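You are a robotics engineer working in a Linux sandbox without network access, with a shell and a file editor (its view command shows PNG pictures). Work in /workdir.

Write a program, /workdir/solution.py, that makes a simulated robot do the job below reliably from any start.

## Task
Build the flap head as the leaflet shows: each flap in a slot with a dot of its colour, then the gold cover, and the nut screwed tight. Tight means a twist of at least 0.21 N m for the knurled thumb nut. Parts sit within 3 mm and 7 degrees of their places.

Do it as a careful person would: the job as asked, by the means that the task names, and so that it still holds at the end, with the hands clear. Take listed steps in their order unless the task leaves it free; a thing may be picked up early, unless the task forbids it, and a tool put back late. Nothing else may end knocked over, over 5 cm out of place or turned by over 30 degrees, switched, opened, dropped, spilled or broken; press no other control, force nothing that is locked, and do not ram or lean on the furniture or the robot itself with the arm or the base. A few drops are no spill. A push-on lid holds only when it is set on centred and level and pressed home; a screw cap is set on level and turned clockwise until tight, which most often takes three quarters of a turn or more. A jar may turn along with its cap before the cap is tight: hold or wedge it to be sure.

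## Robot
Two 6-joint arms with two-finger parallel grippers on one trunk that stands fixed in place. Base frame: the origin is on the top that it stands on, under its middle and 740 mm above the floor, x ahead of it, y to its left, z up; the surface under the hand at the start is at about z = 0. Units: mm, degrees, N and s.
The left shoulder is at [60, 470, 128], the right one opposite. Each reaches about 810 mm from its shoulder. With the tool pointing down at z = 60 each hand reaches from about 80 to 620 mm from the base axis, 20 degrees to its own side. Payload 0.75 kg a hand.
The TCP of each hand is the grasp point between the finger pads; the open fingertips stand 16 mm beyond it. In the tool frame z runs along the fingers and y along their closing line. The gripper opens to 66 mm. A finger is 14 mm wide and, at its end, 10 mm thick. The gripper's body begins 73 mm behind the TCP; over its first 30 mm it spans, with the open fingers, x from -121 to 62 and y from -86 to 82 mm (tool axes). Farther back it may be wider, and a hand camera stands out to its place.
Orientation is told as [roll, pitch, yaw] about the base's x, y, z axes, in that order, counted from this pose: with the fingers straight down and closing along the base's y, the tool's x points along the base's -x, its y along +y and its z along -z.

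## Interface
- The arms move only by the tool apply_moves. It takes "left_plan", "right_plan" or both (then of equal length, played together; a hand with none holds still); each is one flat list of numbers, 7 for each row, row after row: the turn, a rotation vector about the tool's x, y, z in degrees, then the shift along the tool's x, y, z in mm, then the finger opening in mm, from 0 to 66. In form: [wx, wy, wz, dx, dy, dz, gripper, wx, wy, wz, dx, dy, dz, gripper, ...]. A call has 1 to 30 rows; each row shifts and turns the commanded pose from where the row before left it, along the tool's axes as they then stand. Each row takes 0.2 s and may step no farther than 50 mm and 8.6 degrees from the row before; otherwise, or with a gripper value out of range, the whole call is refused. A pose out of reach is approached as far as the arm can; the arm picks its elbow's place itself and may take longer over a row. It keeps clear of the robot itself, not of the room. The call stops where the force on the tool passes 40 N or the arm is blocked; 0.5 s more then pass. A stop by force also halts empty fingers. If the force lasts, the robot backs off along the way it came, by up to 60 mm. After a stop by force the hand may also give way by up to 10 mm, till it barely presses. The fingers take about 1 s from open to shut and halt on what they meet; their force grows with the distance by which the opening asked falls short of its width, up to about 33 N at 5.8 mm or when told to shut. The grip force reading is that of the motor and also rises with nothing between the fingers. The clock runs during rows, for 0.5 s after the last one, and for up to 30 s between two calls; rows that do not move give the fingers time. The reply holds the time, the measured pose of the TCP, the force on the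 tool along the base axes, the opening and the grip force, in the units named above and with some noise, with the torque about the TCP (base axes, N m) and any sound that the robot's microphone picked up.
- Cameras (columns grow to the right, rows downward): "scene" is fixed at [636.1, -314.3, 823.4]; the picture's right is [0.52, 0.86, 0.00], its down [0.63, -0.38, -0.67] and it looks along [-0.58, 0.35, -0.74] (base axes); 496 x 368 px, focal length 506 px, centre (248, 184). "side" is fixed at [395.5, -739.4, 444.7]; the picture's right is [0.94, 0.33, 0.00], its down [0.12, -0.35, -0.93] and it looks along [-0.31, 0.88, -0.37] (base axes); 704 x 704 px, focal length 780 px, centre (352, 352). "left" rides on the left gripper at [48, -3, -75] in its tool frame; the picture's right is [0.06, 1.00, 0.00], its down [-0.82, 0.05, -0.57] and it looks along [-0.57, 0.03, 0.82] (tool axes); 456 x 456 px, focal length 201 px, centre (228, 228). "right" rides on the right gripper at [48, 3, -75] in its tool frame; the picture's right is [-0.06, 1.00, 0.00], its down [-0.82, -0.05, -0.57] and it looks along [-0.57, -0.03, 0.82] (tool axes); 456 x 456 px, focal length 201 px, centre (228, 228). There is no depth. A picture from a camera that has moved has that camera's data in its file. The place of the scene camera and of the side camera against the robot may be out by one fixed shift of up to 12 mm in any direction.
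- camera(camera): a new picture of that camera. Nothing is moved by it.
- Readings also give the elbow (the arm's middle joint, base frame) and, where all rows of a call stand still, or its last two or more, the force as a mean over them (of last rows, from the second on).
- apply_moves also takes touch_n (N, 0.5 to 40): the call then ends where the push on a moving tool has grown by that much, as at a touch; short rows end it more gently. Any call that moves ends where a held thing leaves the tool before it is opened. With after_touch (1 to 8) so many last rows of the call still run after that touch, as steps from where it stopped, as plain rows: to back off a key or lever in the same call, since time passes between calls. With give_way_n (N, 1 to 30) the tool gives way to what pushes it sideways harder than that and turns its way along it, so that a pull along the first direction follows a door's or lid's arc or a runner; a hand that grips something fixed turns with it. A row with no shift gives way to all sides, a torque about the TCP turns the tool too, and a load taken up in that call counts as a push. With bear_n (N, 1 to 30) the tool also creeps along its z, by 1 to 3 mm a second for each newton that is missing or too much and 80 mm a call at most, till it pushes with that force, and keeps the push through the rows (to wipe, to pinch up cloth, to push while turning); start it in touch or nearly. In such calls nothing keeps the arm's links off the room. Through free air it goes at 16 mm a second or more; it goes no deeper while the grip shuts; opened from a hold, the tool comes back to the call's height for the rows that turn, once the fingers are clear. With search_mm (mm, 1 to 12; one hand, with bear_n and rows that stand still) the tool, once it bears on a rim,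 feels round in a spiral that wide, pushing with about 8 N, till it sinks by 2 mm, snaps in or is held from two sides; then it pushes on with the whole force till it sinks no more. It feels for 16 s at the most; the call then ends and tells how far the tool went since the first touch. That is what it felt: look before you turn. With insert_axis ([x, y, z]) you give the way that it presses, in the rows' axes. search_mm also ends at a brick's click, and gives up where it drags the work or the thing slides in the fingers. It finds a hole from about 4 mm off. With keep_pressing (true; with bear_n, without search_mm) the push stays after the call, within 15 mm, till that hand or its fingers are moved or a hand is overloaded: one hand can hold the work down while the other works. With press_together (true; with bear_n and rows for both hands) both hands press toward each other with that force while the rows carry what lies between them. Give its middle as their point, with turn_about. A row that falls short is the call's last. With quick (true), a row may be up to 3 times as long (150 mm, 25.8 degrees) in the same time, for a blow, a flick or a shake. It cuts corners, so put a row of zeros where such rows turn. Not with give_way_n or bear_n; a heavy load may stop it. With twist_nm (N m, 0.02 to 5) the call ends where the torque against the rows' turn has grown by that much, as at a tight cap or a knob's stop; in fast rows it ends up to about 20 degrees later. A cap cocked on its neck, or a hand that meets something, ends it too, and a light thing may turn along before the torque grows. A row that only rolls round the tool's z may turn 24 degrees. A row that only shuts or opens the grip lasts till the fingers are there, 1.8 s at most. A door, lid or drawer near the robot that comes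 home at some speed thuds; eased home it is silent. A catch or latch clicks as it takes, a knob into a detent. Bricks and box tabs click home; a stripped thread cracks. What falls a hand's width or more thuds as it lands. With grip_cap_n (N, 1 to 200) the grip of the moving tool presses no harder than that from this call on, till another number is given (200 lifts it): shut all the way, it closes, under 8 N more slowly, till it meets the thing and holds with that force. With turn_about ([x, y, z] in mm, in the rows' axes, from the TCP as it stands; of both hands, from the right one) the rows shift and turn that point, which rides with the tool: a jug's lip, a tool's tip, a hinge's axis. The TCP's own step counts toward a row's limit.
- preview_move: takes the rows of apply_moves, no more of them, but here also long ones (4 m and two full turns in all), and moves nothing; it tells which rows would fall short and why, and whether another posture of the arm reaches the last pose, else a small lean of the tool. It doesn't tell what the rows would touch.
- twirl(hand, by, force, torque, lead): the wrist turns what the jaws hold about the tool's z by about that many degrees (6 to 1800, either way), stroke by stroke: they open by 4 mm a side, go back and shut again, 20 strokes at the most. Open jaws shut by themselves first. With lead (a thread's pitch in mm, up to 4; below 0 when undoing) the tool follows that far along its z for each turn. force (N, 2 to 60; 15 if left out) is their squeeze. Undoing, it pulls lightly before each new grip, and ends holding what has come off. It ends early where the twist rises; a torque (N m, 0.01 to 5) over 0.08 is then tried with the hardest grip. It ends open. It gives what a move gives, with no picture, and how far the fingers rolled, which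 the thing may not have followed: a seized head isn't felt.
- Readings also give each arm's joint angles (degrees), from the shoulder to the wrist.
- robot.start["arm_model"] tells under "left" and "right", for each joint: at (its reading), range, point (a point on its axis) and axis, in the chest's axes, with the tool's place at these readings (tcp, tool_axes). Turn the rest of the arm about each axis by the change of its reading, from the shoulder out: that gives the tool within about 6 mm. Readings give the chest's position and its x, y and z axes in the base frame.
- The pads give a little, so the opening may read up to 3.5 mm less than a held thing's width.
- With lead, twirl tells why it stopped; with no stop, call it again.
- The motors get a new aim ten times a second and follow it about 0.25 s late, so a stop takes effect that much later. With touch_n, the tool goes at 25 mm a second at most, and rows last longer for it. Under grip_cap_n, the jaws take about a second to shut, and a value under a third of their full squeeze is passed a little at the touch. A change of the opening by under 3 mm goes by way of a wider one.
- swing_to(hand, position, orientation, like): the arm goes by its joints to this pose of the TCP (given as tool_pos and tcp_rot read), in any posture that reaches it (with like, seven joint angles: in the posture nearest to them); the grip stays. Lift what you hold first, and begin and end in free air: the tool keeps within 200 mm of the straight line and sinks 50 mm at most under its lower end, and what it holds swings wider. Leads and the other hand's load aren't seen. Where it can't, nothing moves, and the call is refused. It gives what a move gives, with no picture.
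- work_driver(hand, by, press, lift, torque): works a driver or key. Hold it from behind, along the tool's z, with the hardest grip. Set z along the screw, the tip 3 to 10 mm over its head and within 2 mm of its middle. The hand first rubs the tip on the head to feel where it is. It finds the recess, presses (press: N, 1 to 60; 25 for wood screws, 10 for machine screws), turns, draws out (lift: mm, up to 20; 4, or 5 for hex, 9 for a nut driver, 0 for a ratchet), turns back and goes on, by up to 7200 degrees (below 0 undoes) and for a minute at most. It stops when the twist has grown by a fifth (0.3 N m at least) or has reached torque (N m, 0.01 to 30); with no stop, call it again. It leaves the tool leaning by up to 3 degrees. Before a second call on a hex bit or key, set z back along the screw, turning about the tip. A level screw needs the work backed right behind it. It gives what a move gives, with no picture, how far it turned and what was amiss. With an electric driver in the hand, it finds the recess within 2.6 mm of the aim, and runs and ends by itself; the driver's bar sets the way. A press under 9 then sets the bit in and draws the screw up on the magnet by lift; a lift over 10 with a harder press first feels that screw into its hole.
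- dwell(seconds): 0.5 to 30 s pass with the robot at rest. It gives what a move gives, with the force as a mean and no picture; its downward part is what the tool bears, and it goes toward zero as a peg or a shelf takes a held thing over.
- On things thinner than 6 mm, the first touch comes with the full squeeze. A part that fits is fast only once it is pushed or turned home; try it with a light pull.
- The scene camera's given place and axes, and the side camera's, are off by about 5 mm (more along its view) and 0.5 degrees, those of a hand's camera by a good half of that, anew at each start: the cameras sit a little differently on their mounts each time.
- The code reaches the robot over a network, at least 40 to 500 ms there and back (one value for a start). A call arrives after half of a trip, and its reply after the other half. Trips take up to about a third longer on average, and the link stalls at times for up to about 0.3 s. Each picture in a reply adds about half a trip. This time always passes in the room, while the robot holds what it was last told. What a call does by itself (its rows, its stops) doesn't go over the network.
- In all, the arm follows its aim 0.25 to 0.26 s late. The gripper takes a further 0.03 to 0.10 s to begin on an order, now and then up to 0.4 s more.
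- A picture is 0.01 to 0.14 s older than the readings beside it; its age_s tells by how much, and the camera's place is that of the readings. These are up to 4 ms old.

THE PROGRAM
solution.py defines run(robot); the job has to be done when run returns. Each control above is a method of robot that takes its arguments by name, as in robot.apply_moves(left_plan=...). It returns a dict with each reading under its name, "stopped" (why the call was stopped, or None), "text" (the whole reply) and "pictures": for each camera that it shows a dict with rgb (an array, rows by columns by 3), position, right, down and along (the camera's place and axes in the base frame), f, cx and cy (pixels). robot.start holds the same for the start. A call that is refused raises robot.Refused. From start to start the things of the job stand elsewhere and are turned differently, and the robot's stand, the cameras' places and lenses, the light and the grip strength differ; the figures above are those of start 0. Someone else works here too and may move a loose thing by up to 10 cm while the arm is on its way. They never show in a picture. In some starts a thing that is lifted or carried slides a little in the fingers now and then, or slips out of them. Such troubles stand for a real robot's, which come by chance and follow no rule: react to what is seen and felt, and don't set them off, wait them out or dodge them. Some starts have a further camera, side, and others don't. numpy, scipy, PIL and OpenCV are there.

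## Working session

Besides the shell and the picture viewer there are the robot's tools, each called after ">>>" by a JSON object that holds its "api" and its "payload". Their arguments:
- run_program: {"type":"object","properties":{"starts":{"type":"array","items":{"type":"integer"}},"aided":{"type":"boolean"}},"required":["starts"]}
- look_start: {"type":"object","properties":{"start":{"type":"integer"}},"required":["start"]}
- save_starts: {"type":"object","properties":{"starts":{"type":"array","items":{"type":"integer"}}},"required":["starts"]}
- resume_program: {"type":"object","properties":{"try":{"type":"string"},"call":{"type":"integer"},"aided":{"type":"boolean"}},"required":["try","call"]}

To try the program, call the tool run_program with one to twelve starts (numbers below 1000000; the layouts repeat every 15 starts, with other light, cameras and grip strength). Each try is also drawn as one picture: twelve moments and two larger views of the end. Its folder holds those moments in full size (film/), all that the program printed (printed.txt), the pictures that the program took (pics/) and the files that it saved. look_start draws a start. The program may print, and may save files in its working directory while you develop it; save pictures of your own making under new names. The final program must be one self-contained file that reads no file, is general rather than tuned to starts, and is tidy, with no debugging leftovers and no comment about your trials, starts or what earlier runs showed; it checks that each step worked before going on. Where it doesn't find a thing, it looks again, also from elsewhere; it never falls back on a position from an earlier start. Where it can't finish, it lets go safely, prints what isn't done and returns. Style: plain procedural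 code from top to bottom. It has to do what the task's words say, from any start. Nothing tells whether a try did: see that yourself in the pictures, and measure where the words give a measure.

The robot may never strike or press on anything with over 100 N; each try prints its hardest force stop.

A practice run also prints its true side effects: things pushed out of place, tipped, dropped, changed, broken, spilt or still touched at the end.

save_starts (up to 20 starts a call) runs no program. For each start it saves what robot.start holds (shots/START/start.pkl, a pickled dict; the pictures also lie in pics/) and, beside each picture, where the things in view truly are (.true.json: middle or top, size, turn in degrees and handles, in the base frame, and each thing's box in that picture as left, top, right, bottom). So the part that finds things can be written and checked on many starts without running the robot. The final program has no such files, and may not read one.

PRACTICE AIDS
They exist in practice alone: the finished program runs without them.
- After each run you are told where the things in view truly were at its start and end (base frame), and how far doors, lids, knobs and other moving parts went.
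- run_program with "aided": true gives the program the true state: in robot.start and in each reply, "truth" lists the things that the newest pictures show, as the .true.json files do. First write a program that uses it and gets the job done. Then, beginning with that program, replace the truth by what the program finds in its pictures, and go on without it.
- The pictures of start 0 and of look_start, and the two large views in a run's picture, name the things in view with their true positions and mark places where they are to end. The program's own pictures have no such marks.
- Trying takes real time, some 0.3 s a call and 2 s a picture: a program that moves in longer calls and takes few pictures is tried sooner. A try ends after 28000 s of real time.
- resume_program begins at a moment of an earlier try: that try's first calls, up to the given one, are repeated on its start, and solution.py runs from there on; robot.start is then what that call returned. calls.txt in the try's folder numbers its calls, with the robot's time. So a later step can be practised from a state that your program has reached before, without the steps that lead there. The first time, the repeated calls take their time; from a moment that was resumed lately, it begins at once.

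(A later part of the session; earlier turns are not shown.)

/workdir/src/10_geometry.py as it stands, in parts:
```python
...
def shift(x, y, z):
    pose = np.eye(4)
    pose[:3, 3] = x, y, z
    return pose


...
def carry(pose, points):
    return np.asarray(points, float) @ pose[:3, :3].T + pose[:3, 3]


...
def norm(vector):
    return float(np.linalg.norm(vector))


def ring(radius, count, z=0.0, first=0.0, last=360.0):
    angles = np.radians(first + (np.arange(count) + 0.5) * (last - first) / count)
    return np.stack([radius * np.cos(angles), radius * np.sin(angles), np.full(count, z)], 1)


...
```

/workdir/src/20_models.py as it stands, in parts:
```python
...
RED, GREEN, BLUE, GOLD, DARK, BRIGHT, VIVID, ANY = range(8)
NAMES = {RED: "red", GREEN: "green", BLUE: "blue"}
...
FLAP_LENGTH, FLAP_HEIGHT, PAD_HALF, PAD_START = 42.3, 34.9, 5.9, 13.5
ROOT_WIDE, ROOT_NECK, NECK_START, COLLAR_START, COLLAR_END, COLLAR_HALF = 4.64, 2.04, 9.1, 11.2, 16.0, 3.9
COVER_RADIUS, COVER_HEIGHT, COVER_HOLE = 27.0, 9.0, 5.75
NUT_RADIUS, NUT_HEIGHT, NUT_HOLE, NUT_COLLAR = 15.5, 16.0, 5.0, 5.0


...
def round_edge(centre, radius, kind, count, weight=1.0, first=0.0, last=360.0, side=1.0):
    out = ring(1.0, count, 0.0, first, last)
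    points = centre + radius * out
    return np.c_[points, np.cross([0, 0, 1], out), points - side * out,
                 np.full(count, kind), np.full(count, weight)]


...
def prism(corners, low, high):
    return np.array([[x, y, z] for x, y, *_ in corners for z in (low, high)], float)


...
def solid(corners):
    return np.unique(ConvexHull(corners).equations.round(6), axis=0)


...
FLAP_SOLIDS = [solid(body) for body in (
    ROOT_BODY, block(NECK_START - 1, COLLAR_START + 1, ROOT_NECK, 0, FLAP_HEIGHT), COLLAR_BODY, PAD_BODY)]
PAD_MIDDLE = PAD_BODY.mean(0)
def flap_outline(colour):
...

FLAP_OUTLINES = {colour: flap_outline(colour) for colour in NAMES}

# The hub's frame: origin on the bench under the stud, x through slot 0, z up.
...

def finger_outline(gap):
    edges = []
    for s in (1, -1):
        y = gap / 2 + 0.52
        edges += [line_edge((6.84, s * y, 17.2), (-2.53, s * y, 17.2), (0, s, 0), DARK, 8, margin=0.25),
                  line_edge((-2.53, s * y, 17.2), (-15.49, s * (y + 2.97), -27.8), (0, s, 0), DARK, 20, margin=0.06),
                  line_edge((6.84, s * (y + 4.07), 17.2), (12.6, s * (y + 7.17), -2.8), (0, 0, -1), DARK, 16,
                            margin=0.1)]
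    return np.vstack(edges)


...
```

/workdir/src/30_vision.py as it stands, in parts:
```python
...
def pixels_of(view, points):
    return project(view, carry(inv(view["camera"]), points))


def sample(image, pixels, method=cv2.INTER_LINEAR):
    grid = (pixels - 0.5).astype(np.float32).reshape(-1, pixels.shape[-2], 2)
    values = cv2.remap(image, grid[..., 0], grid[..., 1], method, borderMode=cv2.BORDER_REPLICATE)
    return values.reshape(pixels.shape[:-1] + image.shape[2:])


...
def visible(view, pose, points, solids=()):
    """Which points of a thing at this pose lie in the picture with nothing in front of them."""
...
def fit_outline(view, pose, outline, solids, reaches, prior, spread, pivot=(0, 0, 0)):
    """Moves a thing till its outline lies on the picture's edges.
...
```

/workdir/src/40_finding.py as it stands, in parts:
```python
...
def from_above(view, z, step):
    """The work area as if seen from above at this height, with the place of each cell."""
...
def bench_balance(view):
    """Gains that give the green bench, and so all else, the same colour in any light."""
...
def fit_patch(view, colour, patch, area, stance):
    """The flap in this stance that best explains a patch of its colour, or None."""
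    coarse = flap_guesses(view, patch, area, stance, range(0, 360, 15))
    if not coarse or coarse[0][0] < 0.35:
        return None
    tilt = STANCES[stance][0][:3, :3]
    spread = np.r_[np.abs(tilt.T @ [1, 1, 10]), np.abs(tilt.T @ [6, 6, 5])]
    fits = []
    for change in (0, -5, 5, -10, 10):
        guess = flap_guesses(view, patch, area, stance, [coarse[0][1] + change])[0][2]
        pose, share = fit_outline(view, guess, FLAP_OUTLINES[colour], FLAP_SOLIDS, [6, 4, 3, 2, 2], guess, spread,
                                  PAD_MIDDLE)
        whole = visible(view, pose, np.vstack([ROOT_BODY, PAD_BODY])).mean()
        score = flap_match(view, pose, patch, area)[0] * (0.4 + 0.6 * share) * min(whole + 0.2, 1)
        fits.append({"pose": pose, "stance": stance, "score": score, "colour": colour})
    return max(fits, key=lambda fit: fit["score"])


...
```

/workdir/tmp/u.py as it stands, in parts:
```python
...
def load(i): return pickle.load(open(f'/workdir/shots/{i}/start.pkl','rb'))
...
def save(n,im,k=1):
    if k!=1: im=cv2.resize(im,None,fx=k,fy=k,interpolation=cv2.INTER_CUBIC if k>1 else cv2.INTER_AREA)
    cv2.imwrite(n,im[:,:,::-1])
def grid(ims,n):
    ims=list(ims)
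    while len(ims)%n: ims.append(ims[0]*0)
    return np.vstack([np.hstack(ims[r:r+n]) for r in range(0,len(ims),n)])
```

>>> {"api": "run_program", "payload": {"starts": [0]}}

```text
start 0: the program ran to its end; ended at 328 s after 157 calls; force stops 0; side effects: flap is still touched; picture: runs/011_start0/film.png
truly, at the start (base frame, mm): red abrasive flap middle [70.0, -176.0, 26.0], turned -175.0 degrees; green abrasive flap middle [137.0, -217.0, 26.0], turned -175.0 degrees; blue abrasive flap middle [6.0, -181.0, 26.0], turned -175.0 degrees; red abrasive flap middle [130.0, -125.0, 26.0], turned -175.0 degrees; green abrasive flap middle [66.0, -130.0, 26.0], turned -175.0 degrees; blue abrasive flap middle [73.0, -222.0, 26.0], turned -175.0 degrees; red abrasive flap middle [10.0, -227.0, 26.0], turned -175.0 degrees; green abrasive flap middle [2.0, -135.0, 26.0], turned -175.0 degrees; blue abrasive flap middle [134.0, -171.0, 26.0], turned -175.0 degrees; gold cover disc middle [174.0, 181.0, 5.0], turned 63.0 degrees; knurled thumb nut middle [56.0, 106.0, 8.0], turned 79.0 degrees; sample clevis pin middle [155.0, 630.0, 38.0], turned 110.0 degrees; black pin block middle [155.0, 630.0, 9.0], turned 86.0 degrees; cream flap holder middle [70.0, -176.0, 8.0], turned 95.0 degrees
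truly, at the end (base frame, mm): red abrasive flap middle [188.0, -8.0, 103.0], turned -40.0 degrees; green abrasive flap middle [137.0, -217.0, 26.0], turned -175.0 degrees; blue abrasive flap middle [6.0, -181.0, 26.0], turned -175.0 degrees; red abrasive flap middle [130.0, -125.0, 26.0], turned -175.0 degrees; green abrasive flap middle [66.0, -130.0, 26.0], turned -175.0 degrees; blue abrasive flap middle [73.0, -222.0, 26.0], turned -175.0 degrees; red abrasive flap middle [10.0, -227.0, 26.0], turned -175.0 degrees; green abrasive flap middle [2.0, -135.0, 26.0], turned -175.0 degrees; blue abrasive flap middle [134.0, -171.0, 26.0], turned -175.0 degrees; gold cover disc middle [174.0, 181.0, 5.0], turned 63.0 degrees; knurled thumb nut middle [56.0, 106.0, 8.0], turned 79.0 degrees; cream flap holder middle [70.0, -176.0, 8.0], turned 95.0 degrees; sample clevis pin middle [155.0, 630.0, 38.0], turned 110.0 degrees; black pin block middle [155.0, 630.0, 9.0], turned 86.0 degrees; leaflet middle [-196.0, -62.0, 133.0], turned 100.0 degrees
clock: 118.6 | left_tool_pos: [300.4, 470.2, 324.3] | left_tcp_rot: [0.3, 1.1, 0.2] | left_ft_force: [0.0, 0.4, 0.0] | left_mean force: [-0.08, 0.06, -0.04] | left_ft_torque: [0.01, -0.03, 0.03] | left_finger_gap: 65.9 | left_grasp_force: 0.0 | left_joint angles: [0.2, -18.9,
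slot 1 [78.4  34.8  59.15 -8.11 79.8  39.24] [-0.29 -1.94 -0.81 -0.18 -0.19 -0.38  0.33 -0.61 -0.11  0.1   0.08  0.06]
 rows 2 IN(0.1 0.2 -4.8|4) IN(-0.2 0.4 -6.1|2) IN(-0.5 0.7 -6.0|3) [0. 0.]
 rows 6 IN(-0.3 0.6 -5.1|4) IN(0.0 0.5 -5.4|3) IN(-0.0 0.3 -5.4|4) [0. 0.]
slot 2 [79.77 35.61 58.07 -2.53 78.19 -0.69] [-0.3  -1.85 -1.36 -0.14  0.12 -0.35  0.32 -0.4  -0.48 -0.02  0.5  -0.13]
 rows 2 (0.8 0.6 -1.0|12) (0.6 -1.4 1.4|12) IN(-0.9 0.4 -4.6|3) IN(-1.3 0.7 -4.9|4) IN(-0.8 0.5 -4.9|3) [-0.97  0.56]
 rows 6 IN(0.2 0.6 -5.3|3) (0.5 0.5 -1.1|12) IN(0.1 0.8 -4.8|4) IN(-0.2 0.6 -4.6|4) [-0.38 -0.38]
slot 3 [ 81.09  34.79  59.67   3.09  79.27 -39.88] [-0.27 -2.09 -0.54 -0.18 -0.3  -0.56  0.27 -0.57  0.08 -0.08 -0.16 -0.21]
 rows 2 IN(-0.4 0.6 -6.2|3) IN(-0.2 0.9 -6.4|4) IN(-0.7 0.8 -6.0|4) [0. 0.]
 rows 6 IN(-0.2 1.0 -6.4|4) IN(-0.5 0.3 -2.2|4) IN(-0.1 0.8 -6.0|4) [0. 0.]
 search [ 2.45 -0.51  2.31] [ -0.94   0.39 -34.72] stopped in row 3 (right hand): it sank and bears again, or is held from two sides; the commanded pose is now the measured one 
 search [-1.97 -0.87  2.55] [  0.55   0.28 -36.15] None 
 search [-0.16  1.94  2.31] [ -0.63   0.81 -35.67] stopped in row 3 (right hand): it sank and bears again, or is held from two sides; the commanded pose is now the measured one 
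slot 4 [ 79.84  31.11  66.42  11.01  80.85 -82.3 ] [-0.3  -2.03 -0.64  0.15 -0.34 -0.09  0.38 -0.35 -0.31  0.25  0.22  0.26]
 rows 2 (2.7 0.5 1.5|14) IN(-1.1 -0.2 -6.7|4) IN(-1.1 0.3 -5.7|3) IN(-1.0 -0.1 -5.5|5) [-1.86 -0.37]
 rows 6 (2.5 1.0 1.5|14) IN(-1.1 -0.3 -5.6|4) IN(-1.0 -0.3 -6.1|3) IN(-1.1 0.1 -5.8|4) [-1.74 -0.7 ]
slot 6 [  79.83   30.47   67.6     2.01   94.84 -160.38] [-0.32 -1.88 -1.25 -0.09  0.48 -0.35  0.38 -0.14 -0.74  0.25  0.61  0.29]
 rows 2 (0.6 0.2 -0.5|14) IN(0.4 0.1 -5.3|3) IN(0.2 0.1 -5.4|3) IN(0.2 0.0 -5.5|4) [-0.42 -0.12]
 rows 6 (0.9 0.2 2.6|16) IN(0.5 0.1 -5.9|3) IN(-0.5 0.1 -6.8|4) IN(0.1 0.1 -6.5|4) [-0.6  -0.13]
slot 8 [ 79.4   30.66  67.16 -14.21  89.44 120.17] [-0.36 -1.62 -1.33 -0.35  0.01 -0.37  0.38 -0.38 -0.19 -0.12  0.35  0.23]
 rows 2 IN(-0.4 0.0 -7.1|3) IN(-0.6 0.6 -7.1|3) IN(-0.1 0.6 -7.5|3) [0. 0.]
 rows 6 IN(-0.2 0.8 -6.3|4) IN(-0.4 0.5 -7.2|2) IN(-0.3 1.0 -6.0|3) [0. 0.]
```

```bash
cd /workdir && head -14 runs/011_start0/printed.txt | cut -c1-400; grep -n search runs/011_start0/calls.txt | cut -c1-420; cat tmp/lib.py tmp/show.py tmp/x1.py; cat shots/0/pics/000_side.true.json | python -c "
import json,sys
d=json.load(sys.stdin)
for t in (d if isinstance(d,list) else d.get('things',d)): 
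    if 'cover' in str(t) or 'nut' in str(t): print(t)"
```

```text
True [-0.    0.1   0.02  2.79 -0.56 -0.22] [  0.     0.     0.1  150.47  25.78   0.  ] [0, 1, 2, 0, 1, 2, 0, 1, 2]
   pick 45 0.8 [ 0.15 -0.73  0.04  1.12  1.84  2.27]
   pick 22 0.81 [ 0.1  -0.18  0.02 -0.28  0.11 -0.35]
   pick 0 0.79 [-0.03 -0.07 -0.09  0.26 -0.14 -0.31]
   gap 10.6 32.9 [-0.3  -0.95 -0.    1.22  0.38 -0.2 ]
   held [-0.27  0.28 -0.17 -0.94 -0.04  0.08]
slot 0 [ 77.8   31.9   65.32 -11.95  81.39  78.96] [-0.44 -1.95 -0.98 -0.1  -0.26 -0.04  0.44 -0.52 -0.26  0.29  0.09  0.09]
 rows 2 (0.3 1.1 -1.2|10) IN(0.0 1.0 -4.5|4) IN(-0.0 1.0 -4.1|4) IN(-0.0 1.0 -4.5|4) [-0.23 -0.8 ]
 rows 6 (1.1 1.8 0.5|13) IN(0.1 0.9 -4.7|3) IN(0.2 0.8 -4.9|3) IN(0.1 0.9 -4.8|5) [-0.78 -1.28]
 search [ 2.79 -0.02  3.33] [  0.15   0.85 -34.69] stopped in row 3 (right hand): it sank and bears again, or is held from two sides; the commanded pose is now the measured one clock: 71.6 | left_tool_pos: [300.3, 470.2, 324.3] | left_tcp_rot: [0.3, 1.1, 0.2] | left_ft_force: [0.0, -0.4, -0.7] | left_mean force: [-0.22, 0.1, -0.1] | left_ft_torque: [-0.04, 0.01, -0.03] | left_finger_gap: 65.9 | le
 search [-4.73 -1.49  1.46] [  0.01   0.18 -34.81] stopped in row 3 (right hand): it sank and bears again, or is held from two sides; the commanded pose is now the measured one clock: 90.7 | left_tool_pos: [300.3, 470.2, 324.3] | left_tcp_rot: [0.3, 1.1, 0.2] | left_ft_force: [-0.1, -0.3, -0.5] | left_mean force: [-0.07, 0.01, -0.06] | left_ft_torque: [0.01, -0.02, 0.0] | left_finger_gap: 65.9 | l
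 search [0.24 3.03 3.34] [  0.7    0.58 -35.27] None clock: 118.6 | left_tool_pos: [300.4, 470.2, 324.3] | left_tcp_rot: [0.3, 1.1, 0.2] | left_ft_force: [0.0, 0.4, 0.0] | left_mean force: [-0.08, 0.06, -0.04] | left_ft_torque: [0.01, -0.03, 0.03] | left_finger_gap: 65.9 | left_grasp_force: 0.0 | left_joint angles: [0.2, -18.9,
slot 1 [78.4  34.8  59.15 -8.11 79.8  39.24] [-0.29 -1.94 -0.81 -0.18 -0.19 -0.38  0.33 -0.61 -0.11  0.1   0.08  0.06]
 rows 2 IN(0.1 0.2 -4.8|4) IN(-0.2 0.4 -6.1|2) IN(-0.5 0.7 -6.0|3) [0. 0.]
import glob,pickle,json,time
for _f in sorted(glob.glob('/workdir/src/[0-9]*.py')): exec(compile(open(_f).read(),_f,'exec'))
np.set_printoptions(precision=2,suppress=True,linewidth=170)
from u import save,grid
def overlay(view,items,k=2,gamma=1):
    im=cv2.resize((255*(view['rgb']/255)**gamma).astype(np.uint8),None,fx=k,fy=k,interpolation=cv2.INTER_CUBIC)
    for pose,outline,solids in items:
        e=outline[visible(view,pose,outline[:,:3],solids)]
        for u,v in pixels_of(view,carry(pose,e[:,:3])): cv2.circle(im,(int((u*k-.5)*16),int((v*k-.5)*16)),12,(255,255,0),-1,cv2.LINE_AA,4)
    return im
import sys
from lib import *
run=sys.argv[1];V=pickle.load(open(f'/workdir/runs/{run}/views.pkl','rb'));idx=[int(a) for a in sys.argv[2].split(',')]
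k=int(sys.argv[3]) if len(sys.argv)>3 else 2
box=[int(a) for a in sys.argv[4].split(',')] if len(sys.argv)>4 else [0,456,0,456]
ims=[]
for i in idx:
    v=V[i];v['rgb']=v['rgb'].astype(np.float32);items=[]
    for f in v['fits']:
        if f[1] is None: continue
        if f[0]=='held': items.append((f[1],FLAP_OUTLINES[0],FLAP_SOLIDS))
        elif f[0]=='hub': items.append((f[1],*hub_scene(f[2])))
        else: items.append(f[1:4])
    im=overlay(v,items,k,.8)[box[0]*k:box[1]*k,box[2]*k:box[3]*k].copy();cv2.putText(im,str(i),(5,25),0,.8,(255,0,255),2);ims.append(im)
save('/workdir/tmp/z.png',grid(ims,min(len(ims),max(1,1850//ims[0].shape[1]))))
print(len(V))


import pickle
np.set_printoptions(precision=2,suppress=True,linewidth=170)
def run(robot):
    arms={n:make_arm(robot,n) for n in ('left','right')}
    T=robot.start['truth'];T=T['things'] if isinstance(T,dict) else T
    T={t['name']:t for t in T};V=[]
    def snap(arm,tag,goal):
        travel(arm,goal) if goal[2,3]>100 and arm['pose'][2,3]>100 else glide(arm,goal)
        v=look(arm);v['rgb']=v['rgb'].astype(np.uint8)
        V.append((tag,arm['name'],v,arm['joints'],arm['mount'],arm['reply'].get('truth')))
        print(tag,as_step(inv(goal)@arm['pose']),arm['reply']['stopped'])
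    hold=np.array(T['cream flap holder']['centre'][:2])
    a=arms['left' if hold[1]>0 else 'right'];b=arms['right' if hold[1]>0 else 'left'];s=a['side']
    home=a['pose']
    snap(a,'survey',tool_at((200,s*150,220),-90*s))
    snap(a,'hub',tool_at((170,s*30,170),-90*s))
    snap(a,'holder',tool_at((max(hold[0],100),hold[1]-s*20,190),-90*s,-5))
    f=T['green abrasive flap'];y=f['yaw']
    snap(a,'flap',tool_at(np.array(f['centre'])+[0,0,85],y,15))
    snap(a,'flaplow',tool_at(np.array(f['centre'])+[0,0,50],y,15))
    glide(a,shift(0,0,70)@a['pose'])
    travel(a,home);s=b['side']
    snap(b,'survey2',tool_at((180,s*230,220),-90*s))
    for n in ('gold cover disc','knurled thumb nut'):
        if n in T:
            c=np.array(T[n]['centre'])*[1,1,0]
            y=0 if c[0]<120 else -90*s
            snap(b,n,tool_at(c+[0,0,120],y));snap(b,n+'low',tool_at(c+[0,0,55],y));glide(b,shift(0,0,70)@b['pose'])
    pickle.dump((V,T),open('log.pkl','wb'))
{'name': 'gold cover disc', 'centre': [174.0, 181.0, 5.0], 'size': [56.0, 53.0, 9.0], 'yaw': 63.0, 'tilt': 0, 'foot_top_z': [0.0, 9.0], 'box': [398, 388, 440, 412]}
{'name': 'knurled thumb nut', 'centre': [56.0, 106.0, 8.0], 'size': [32.0, 30.0, 16.0], 'yaw': 79.0, 'tilt': 0, 'foot_top_z': [0.0, 16.0], 'box': [303, 397, 328, 416]}
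```

```bash
cd /workdir/tmp && cat > c5.py <<'EOF'
from lib import *
ims=[]
for s in (4,7):
    V,T=pickle.load(open(f'/workdir/runs/008_start{s}/log.pkl','rb'))
    for i in range(6,len(V)):
        tag,name,v=V[i][:3]
        c=np.array(T[tag.replace('low','')]['centre'])
        v['rgb']=v['rgb'].astype(np.float32)
        u,w=pixels_of(v,c).astype(int)
        r=55;u=np.clip(u,r,456-r);w=np.clip(w,r,456-r)
        ims.append(cv2.resize((255*(v['rgb'][w-r:w+r,u-r:u+r]/255)**.7).astype(np.uint8),None,fx=4,fy=4,interpolation=cv2.INTER_CUBIC))
save('z.png',grid(ims,4))
EOF
python c5.py; cd ..; python - <<'EOF'
import json,glob
for s in range(15):
    seen={}
    for f in glob.glob(f'shots/{s}/pics/*.true.json'):
        d=json.load(open(f)); d=d if isinstance(d,list) else d.get('things',d)
        for t in d:
            if 'cover' in t['name'] or 'nut' in t['name']: seen[t['name']]=(t['centre'],t['size'],t['tilt'])
    print(s,seen)
EOF
```

```text
0 {'gold cover disc': ([174.0, 181.0, 5.0], [56.0, 53.0, 9.0], 0), 'knurled thumb nut': ([56.0, 106.0, 8.0], [32.0, 30.0, 16.0], 0)}
1 {'gold cover disc': ([232.0, 252.0, 5.0], [56.0, 53.0, 9.0], 0), 'knurled thumb nut': ([43.0, 215.0, 8.0], [32.0, 30.0, 16.0], 0)}
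2 {'gold cover disc': ([261.0, 134.0, 5.0], [56.0, 53.0, 9.0], 0), 'knurled thumb nut': ([136.0, 215.0, 8.0], [32.0, 30.0, 16.0], 0)}
3 {'gold cover disc': ([247.0, 143.0, 5.0], [56.0, 53.0, 9.0], 0), 'knurled thumb nut': ([103.0, 126.0, 8.0], [32.0, 30.0, 16.0], 0)}
4 {'gold cover disc': ([138.0, 202.0, 5.0], [56.0, 53.0, 9.0], 0), 'knurled thumb nut': ([21.0, 212.0, 8.0], [32.0, 30.0, 16.0], 0)}
5 {'gold cover disc': ([271.0, 227.0, 5.0], [56.0, 53.0, 9.0], 0), 'knurled thumb nut': ([114.0, 149.0, 8.0], [32.0, 30.0, 16.0], 0)}
6 {'gold cover disc': ([288.0, 143.0, 5.0], [56.0, 53.0, 9.0], 0), 'knurled thumb nut': ([5.0, 241.0, 8.0], [32.0, 30.0, 16.0], 0)}
7 {'gold cover disc': ([3.0, -255.0, 5.0], [56.0, 53.0, 9.0], 0), 'knurled thumb nut': ([146.0, -251.0, 8.0], [32.0, 30.0, 16.0], 0)}
8 {'gold cover disc': ([251.0, 266.0, 5.0], [56.0, 53.0, 9.0], 0), 'knurled thumb nut': ([122.0, 298.0, 8.0], [32.0, 30.0, 16.0], 0)}
9 {'gold cover disc': ([106.0, 297.0, 5.0], [56.0, 53.0, 9.0], 0), 'knurled thumb nut': ([68.0, 224.0, 8.0], [32.0, 30.0, 16.0], 0)}
10 {'gold cover disc': ([82.0, 301.0, 5.0], [56.0, 53.0, 9.0], 0), 'knurled thumb nut': ([41.0, 171.0, 8.0], [32.0, 30.0, 16.0], 0)}
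11 {'gold cover disc': ([301.0, 194.0, 5.0], [56.0, 53.0, 9.0], 0), 'knurled thumb nut': ([112.0, 244.0, 8.0], [32.0, 30.0, 16.0], 0)}
12 {'gold cover disc': ([238.0, 241.0, 5.0], [56.0, 53.0, 9.0], 0), 'knurled thumb nut': ([123.0, 239.0, 8.0], [32.0, 30.0, 16.0], 0)}
13 {'gold cover disc': ([198.0, 146.0, 5.0], [56.0, 53.0, 9.0], 0), 'knurled thumb nut': ([100.0, 206.0, 8.0], [32.0, 30.0, 16.0], 0)}
14 {'gold cover disc': ([271.0, 166.0, 5.0], [56.0, 53.0, 9.0], 0), 'knurled thumb nut': ([137.0, 215.0, 8.0], [32.0, 30.0, 16.0], 0)}
```

View /workdir/tmp/z.png

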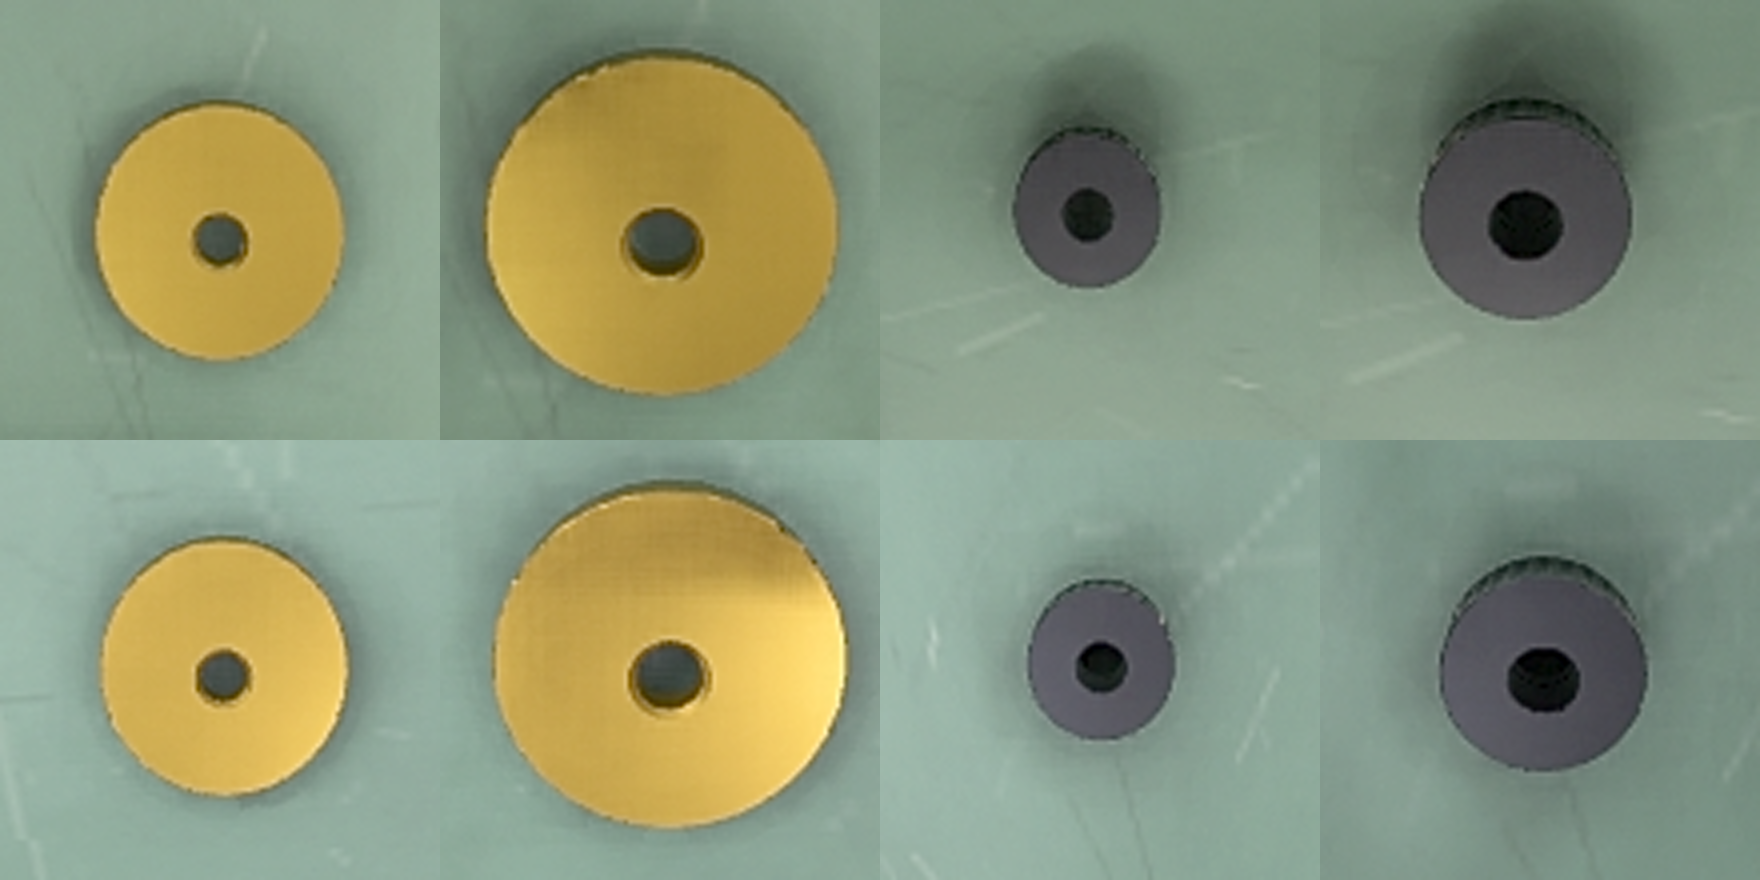

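```bash
cd /workdir/tmp && cat > c6.py <<'EOF'
from lib import *
from PIL import Image
ims=[]
for s in range(15):
  for cam in ('side',):
    f=f'/workdir/shots/{s}/pics/000_{cam}'
    try: d=json.load(open(f+'.true.json'))
    except Exception: continue
    d=d if isinstance(d,list) else d.get('things',d)
    im=pickle.load(open(f'/workdir/shots/{s}/start.pkl','rb'))['pictures'][cam]['rgb']
    for t in d:
        if 'cover' in t['name'] or 'nut' in t['name']:
            b=t['box'];u=(b[0]+b[2])//2;w=(b[1]+b[3])//2;r=int((b[2]-b[0])*.65)
            if u<r or w<r: continue
            ims.append((-(b[2]-b[0])/t['size'][0],cv2.resize((255*(im[w-r:w+r,u-r:u+r]/255)**.6).astype(np.uint8),(300,300),interpolation=cv2.INTER_CUBIC)))
ims.sort(key=lambda a:a[0])
save('z.png',grid([i for _,i in ims[:10]],5))
EOF
python c6.py
```

```text
(no output)
```

View /workdir/tmp/z.png

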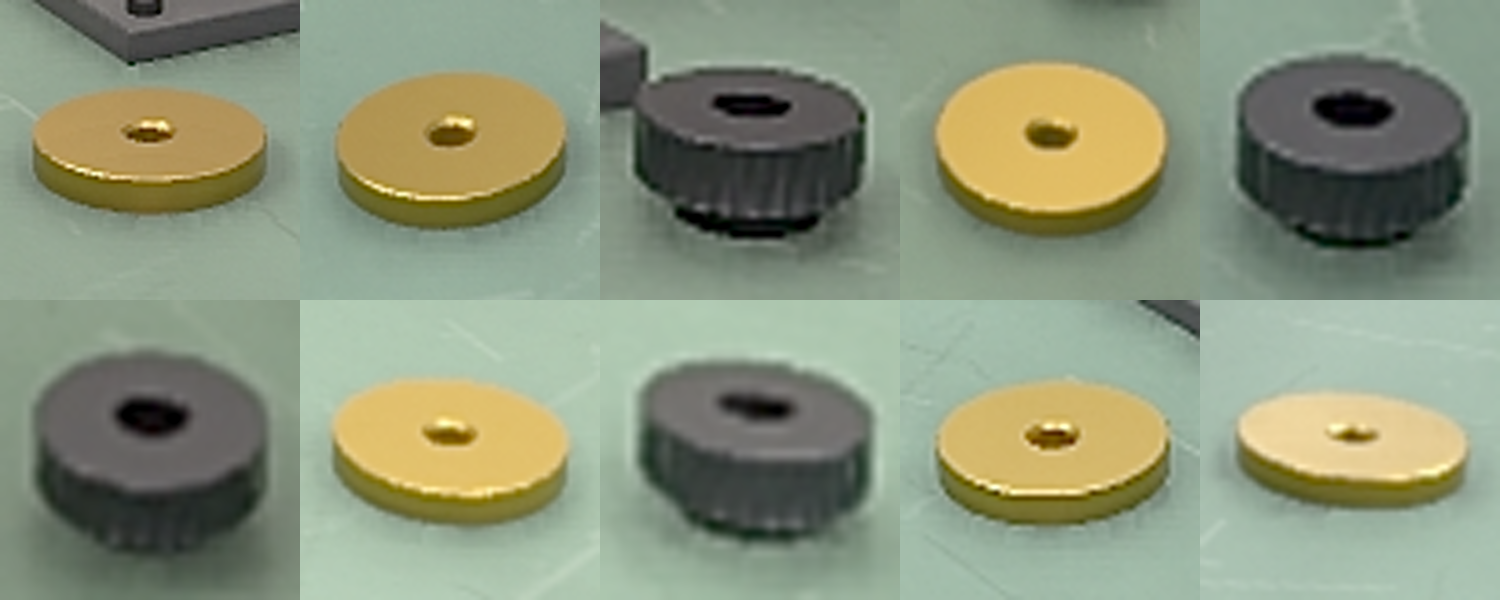

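```bash
cd /workdir && python - <<'EOF'
import re
p='src/20_models.py';s=open(p).read()
s=s.replace('''COVER_RADIUS, COVER_HEIGHT, COVER_HOLE = 27.0, 9.0, 5.75
NUT_RADIUS, NUT_HEIGHT, NUT_HOLE, NUT_COLLAR = 15.5, 16.0, 5.0, 5.0
''','')
s=s.replace('''FLAP_OUTLINES = {colour: flap_outline(colour) for colour in NAMES}
''','''FLAPS = {colour: {"name": name + " flap", "kind": colour, "outline": flap_outline(colour), "solids": FLAP_SOLIDS,
                  "middle": PAD_MIDDLE, "width": 2 * PAD_HALF} for colour, name in NAMES.items()}


def round_part(name, kind, radius, height, hole, collar):
    """A disc with a hole, over a narrower collar. Its frame: origin under its middle, z up."""
    top, low = round_edge((0, 0, height), radius, kind, 48), round_edge((0, 0, collar), radius, kind, 48, 0.7)
    top[:, 8] -= 1
    low[:, 8] += 1
    outline = np.vstack([top, low, round_edge((0, 0, height), hole, BRIGHT, 20, 0.7, side=-1)])
    body = prism(ring(radius - 0.1, 24), collar, height)
    return {"name": name, "kind": kind, "outline": outline, "solids": [solid(body)], "body": body, "hole": hole,
            "middle": np.array([0, 0, (collar + height) / 2]), "width": 2 * radius, "height": height}


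COVER = round_part("cover", GOLD, 26.5, 9.0, 5.8, 0.0)
NUT = round_part("nut", DARK, 15.0, 16.0, 5.1, 6.0)
''')
s=s.replace("\n\n\n\ndef finger_outline","\n\n\ndef finger_outline")
open(p,'w').write(s)
p='src/40_finding.py';s=open(p).read()
s=s.replace("FLAP_OUTLINES[colour]",'FLAPS[colour]["outline"]')
s=s.replace('''fits.append({"pose": pose, "stance": stance, "score": score, "colour": colour})''','''fits.append({"part": FLAPS[colour], "pose": pose, "stance": stance, "score": score})''')
s+='''

def has_its_colour(view, part, pose):
    """Whether the face of a round part at this pose looks as it should."""
    points = np.vstack([ring(part["hole"] + share * (part["width"] / 2 - part["hole"]), 16, part["height"])
                        for share in (0.35, 0.7)])
    points = points[visible(view, pose, points)]
    if len(points) < 6:
        return False
    r, g, b = np.median(sample(view["rgb"], pixels_of(view, carry(pose, points))), axis=0) + 6
    if part is COVER:
        return r > 0.93 * g and (b < 0.8 * g or min(r, g) > 215)
    return g < 1.1 * min(r, b) and max(r, b) < 1.4 * g and g < 0.9 * np.percentile(view["rgb"][:180, :, 1], 70)


def find_round(view, part, base=0.0):
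    """Seeks the two circles of a round part's rim and hole, where it lies flat at about this height."""
    step = 1.5
    rgb, places, seen = from_above(view, base + part["height"], step)
    rgb = np.log(cv2.GaussianBlur(rgb, (0, 0), 0.8) + 20)
    slopes = np.gradient(rgb, axis=0) + 1j * np.gradient(rgb, axis=1)
    edges = (slopes ** 2).sum(-1) / ((np.abs(slopes) ** 2).sum(-1) + 0.003) * seen
    cells = np.arange(-22, 23) * step
    spot = cells[:, None] + 1j * cells[None, :]
    bands = [np.exp(-((np.abs(spot) - radius) / 1.5) ** 2) for radius in (part["width"] / 2, part["hole"])]
    score = np.minimum(*[fftconvolve(edges, band / band.sum() * np.exp(-2j * np.angle(spot)), "same").real
                         for band in bands])
    found = []
    for _ in range(5):
        cell = np.unravel_index(score.argmax(), score.shape)
        if score[cell] < 0.25:
            break
        score[np.linalg.norm(places - places[cell], axis=2) < 15] = 0
        guess = shift(*places[cell][:2], base)
        pose, share = fit_outline(view, guess, part["outline"], part["solids"], [4, 3, 2, 2], guess,
                                  [1, 1, 1, 5, 5, 5], part["middle"])
        if share > 0.55 and has_its_colour(view, part, pose):
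            found.append({"part": part, "pose": pose, "stance": "upright", "score": share})
    return sorted(found, key=lambda fit: -fit["score"])[:1]
'''
open(p,'w').write(s)
EOF
sed -i 's/FLAP_OUTLINES\[0\]/FLAPS[0]["outline"]/' tmp/show.py
cd tmp && cat > c7.py <<'EOF'
from lib import *
for s in (4,7):
    V,T=pickle.load(open(f'/workdir/runs/008_start{s}/log.pkl','rb'))
    print(T['gold cover disc']['centre'],T['knurled thumb nut']['centre'])
    for i in range(len(V)):
        tag,name,v=V[i][:3]
        v['rgb']=v['rgb'].astype(np.float32);v['rgb']*=bench_balance(v).astype(np.float32)
        t=time.time()
        print(tag,[(p['name'],f['pose'][:3,3],round(f['score'],2)) for p in (COVER,NUT) for f in find_round(v,p)],round(time.time()-t,2))
EOF
python c7.py
```

```text
[138.0, 202.0, 5.0] [21.0, 212.0, 8.0]
survey [('cover', array([149.5 , 198.27,   1.9 ]), 0.9), ('nut', array([ 37.22, 203.07,  -0.04]), 0.94)] 0.86
hub [('cover', array([144.46, 201.13,   3.96]), 0.9), ('nut', array([ 31.64, 208.95,  -0.28]), 0.89)] 0.7
holder [('cover', array([144.83, 210.51,   4.33]), 0.72), ('nut', array([ 28.17, 214.45,   1.93]), 0.91)] 0.7
flap [] 0.43
flaplow [] 0.41
survey2 [('cover', array([140.8 , 199.32,  11.25]), 0.98), ('nut', array([ 28.17, 208.22,   9.41]), 0.87)] 0.8
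gold cover disc [('cover', array([137.86, 200.05,   7.2 ]), 0.92), ('nut', array([ 26.38, 209.11,   6.71]), 0.86)] 0.6
gold cover disclow [('cover', array([137.94, 201.06,   4.15]), 0.87), ('nut', array([ 26.44, 210.24,   4.  ]), 0.87)] 0.79
knurled thumb nut [('nut', array([ 15.51, 208.69,   9.34]), 0.83)] 0.51
knurled thumb nutlow [('nut', array([ 16.1 , 209.39,   5.44]), 0.86)] 0.51
[3.0, -255.0, 5.0] [146.0, -251.0, 8.0]
survey [('cover', array([  -1.5 , -249.47,    1.48]), 0.97)] 0.53
hub [('cover', array([   1.86, -251.15,    1.14]), 0.89), ('nut', array([ 144.85, -242.59,    2.23]), 0.86)] 0.59
holder [('cover', array([  -0.96, -252.02,    1.31]), 0.89)] 0.62
flap [] 0.26
flaplow [] 0.33
survey2 [('cover', array([   8.96, -259.39,   12.74]), 0.94), ('nut', array([ 147.38, -256.02,   17.9 ]), 0.94)] 0.55
gold cover disc [('cover', array([   3.32, -254.59,   10.06]), 0.93), ('nut', array([ 142.66, -250.29,    8.4 ]), 0.91)] 0.34
gold cover disclow [('cover', array([   1.57, -253.67,    7.46]), 0.86), ('nut', array([ 140.87, -249.02,    6.39]), 0.86)] 0.39
knurled thumb nut [('cover', array([   8.68, -258.71,    9.72]), 0.91), ('nut', array([ 145.8 , -255.2 ,   12.25]), 0.83)] 0.56
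knurled thumb nutlow [('cover', array([   5.53, -256.41,    4.11]), 0.98), ('nut', array([ 145.39, -254.18,    8.08]), 0.89)] 0.55
```

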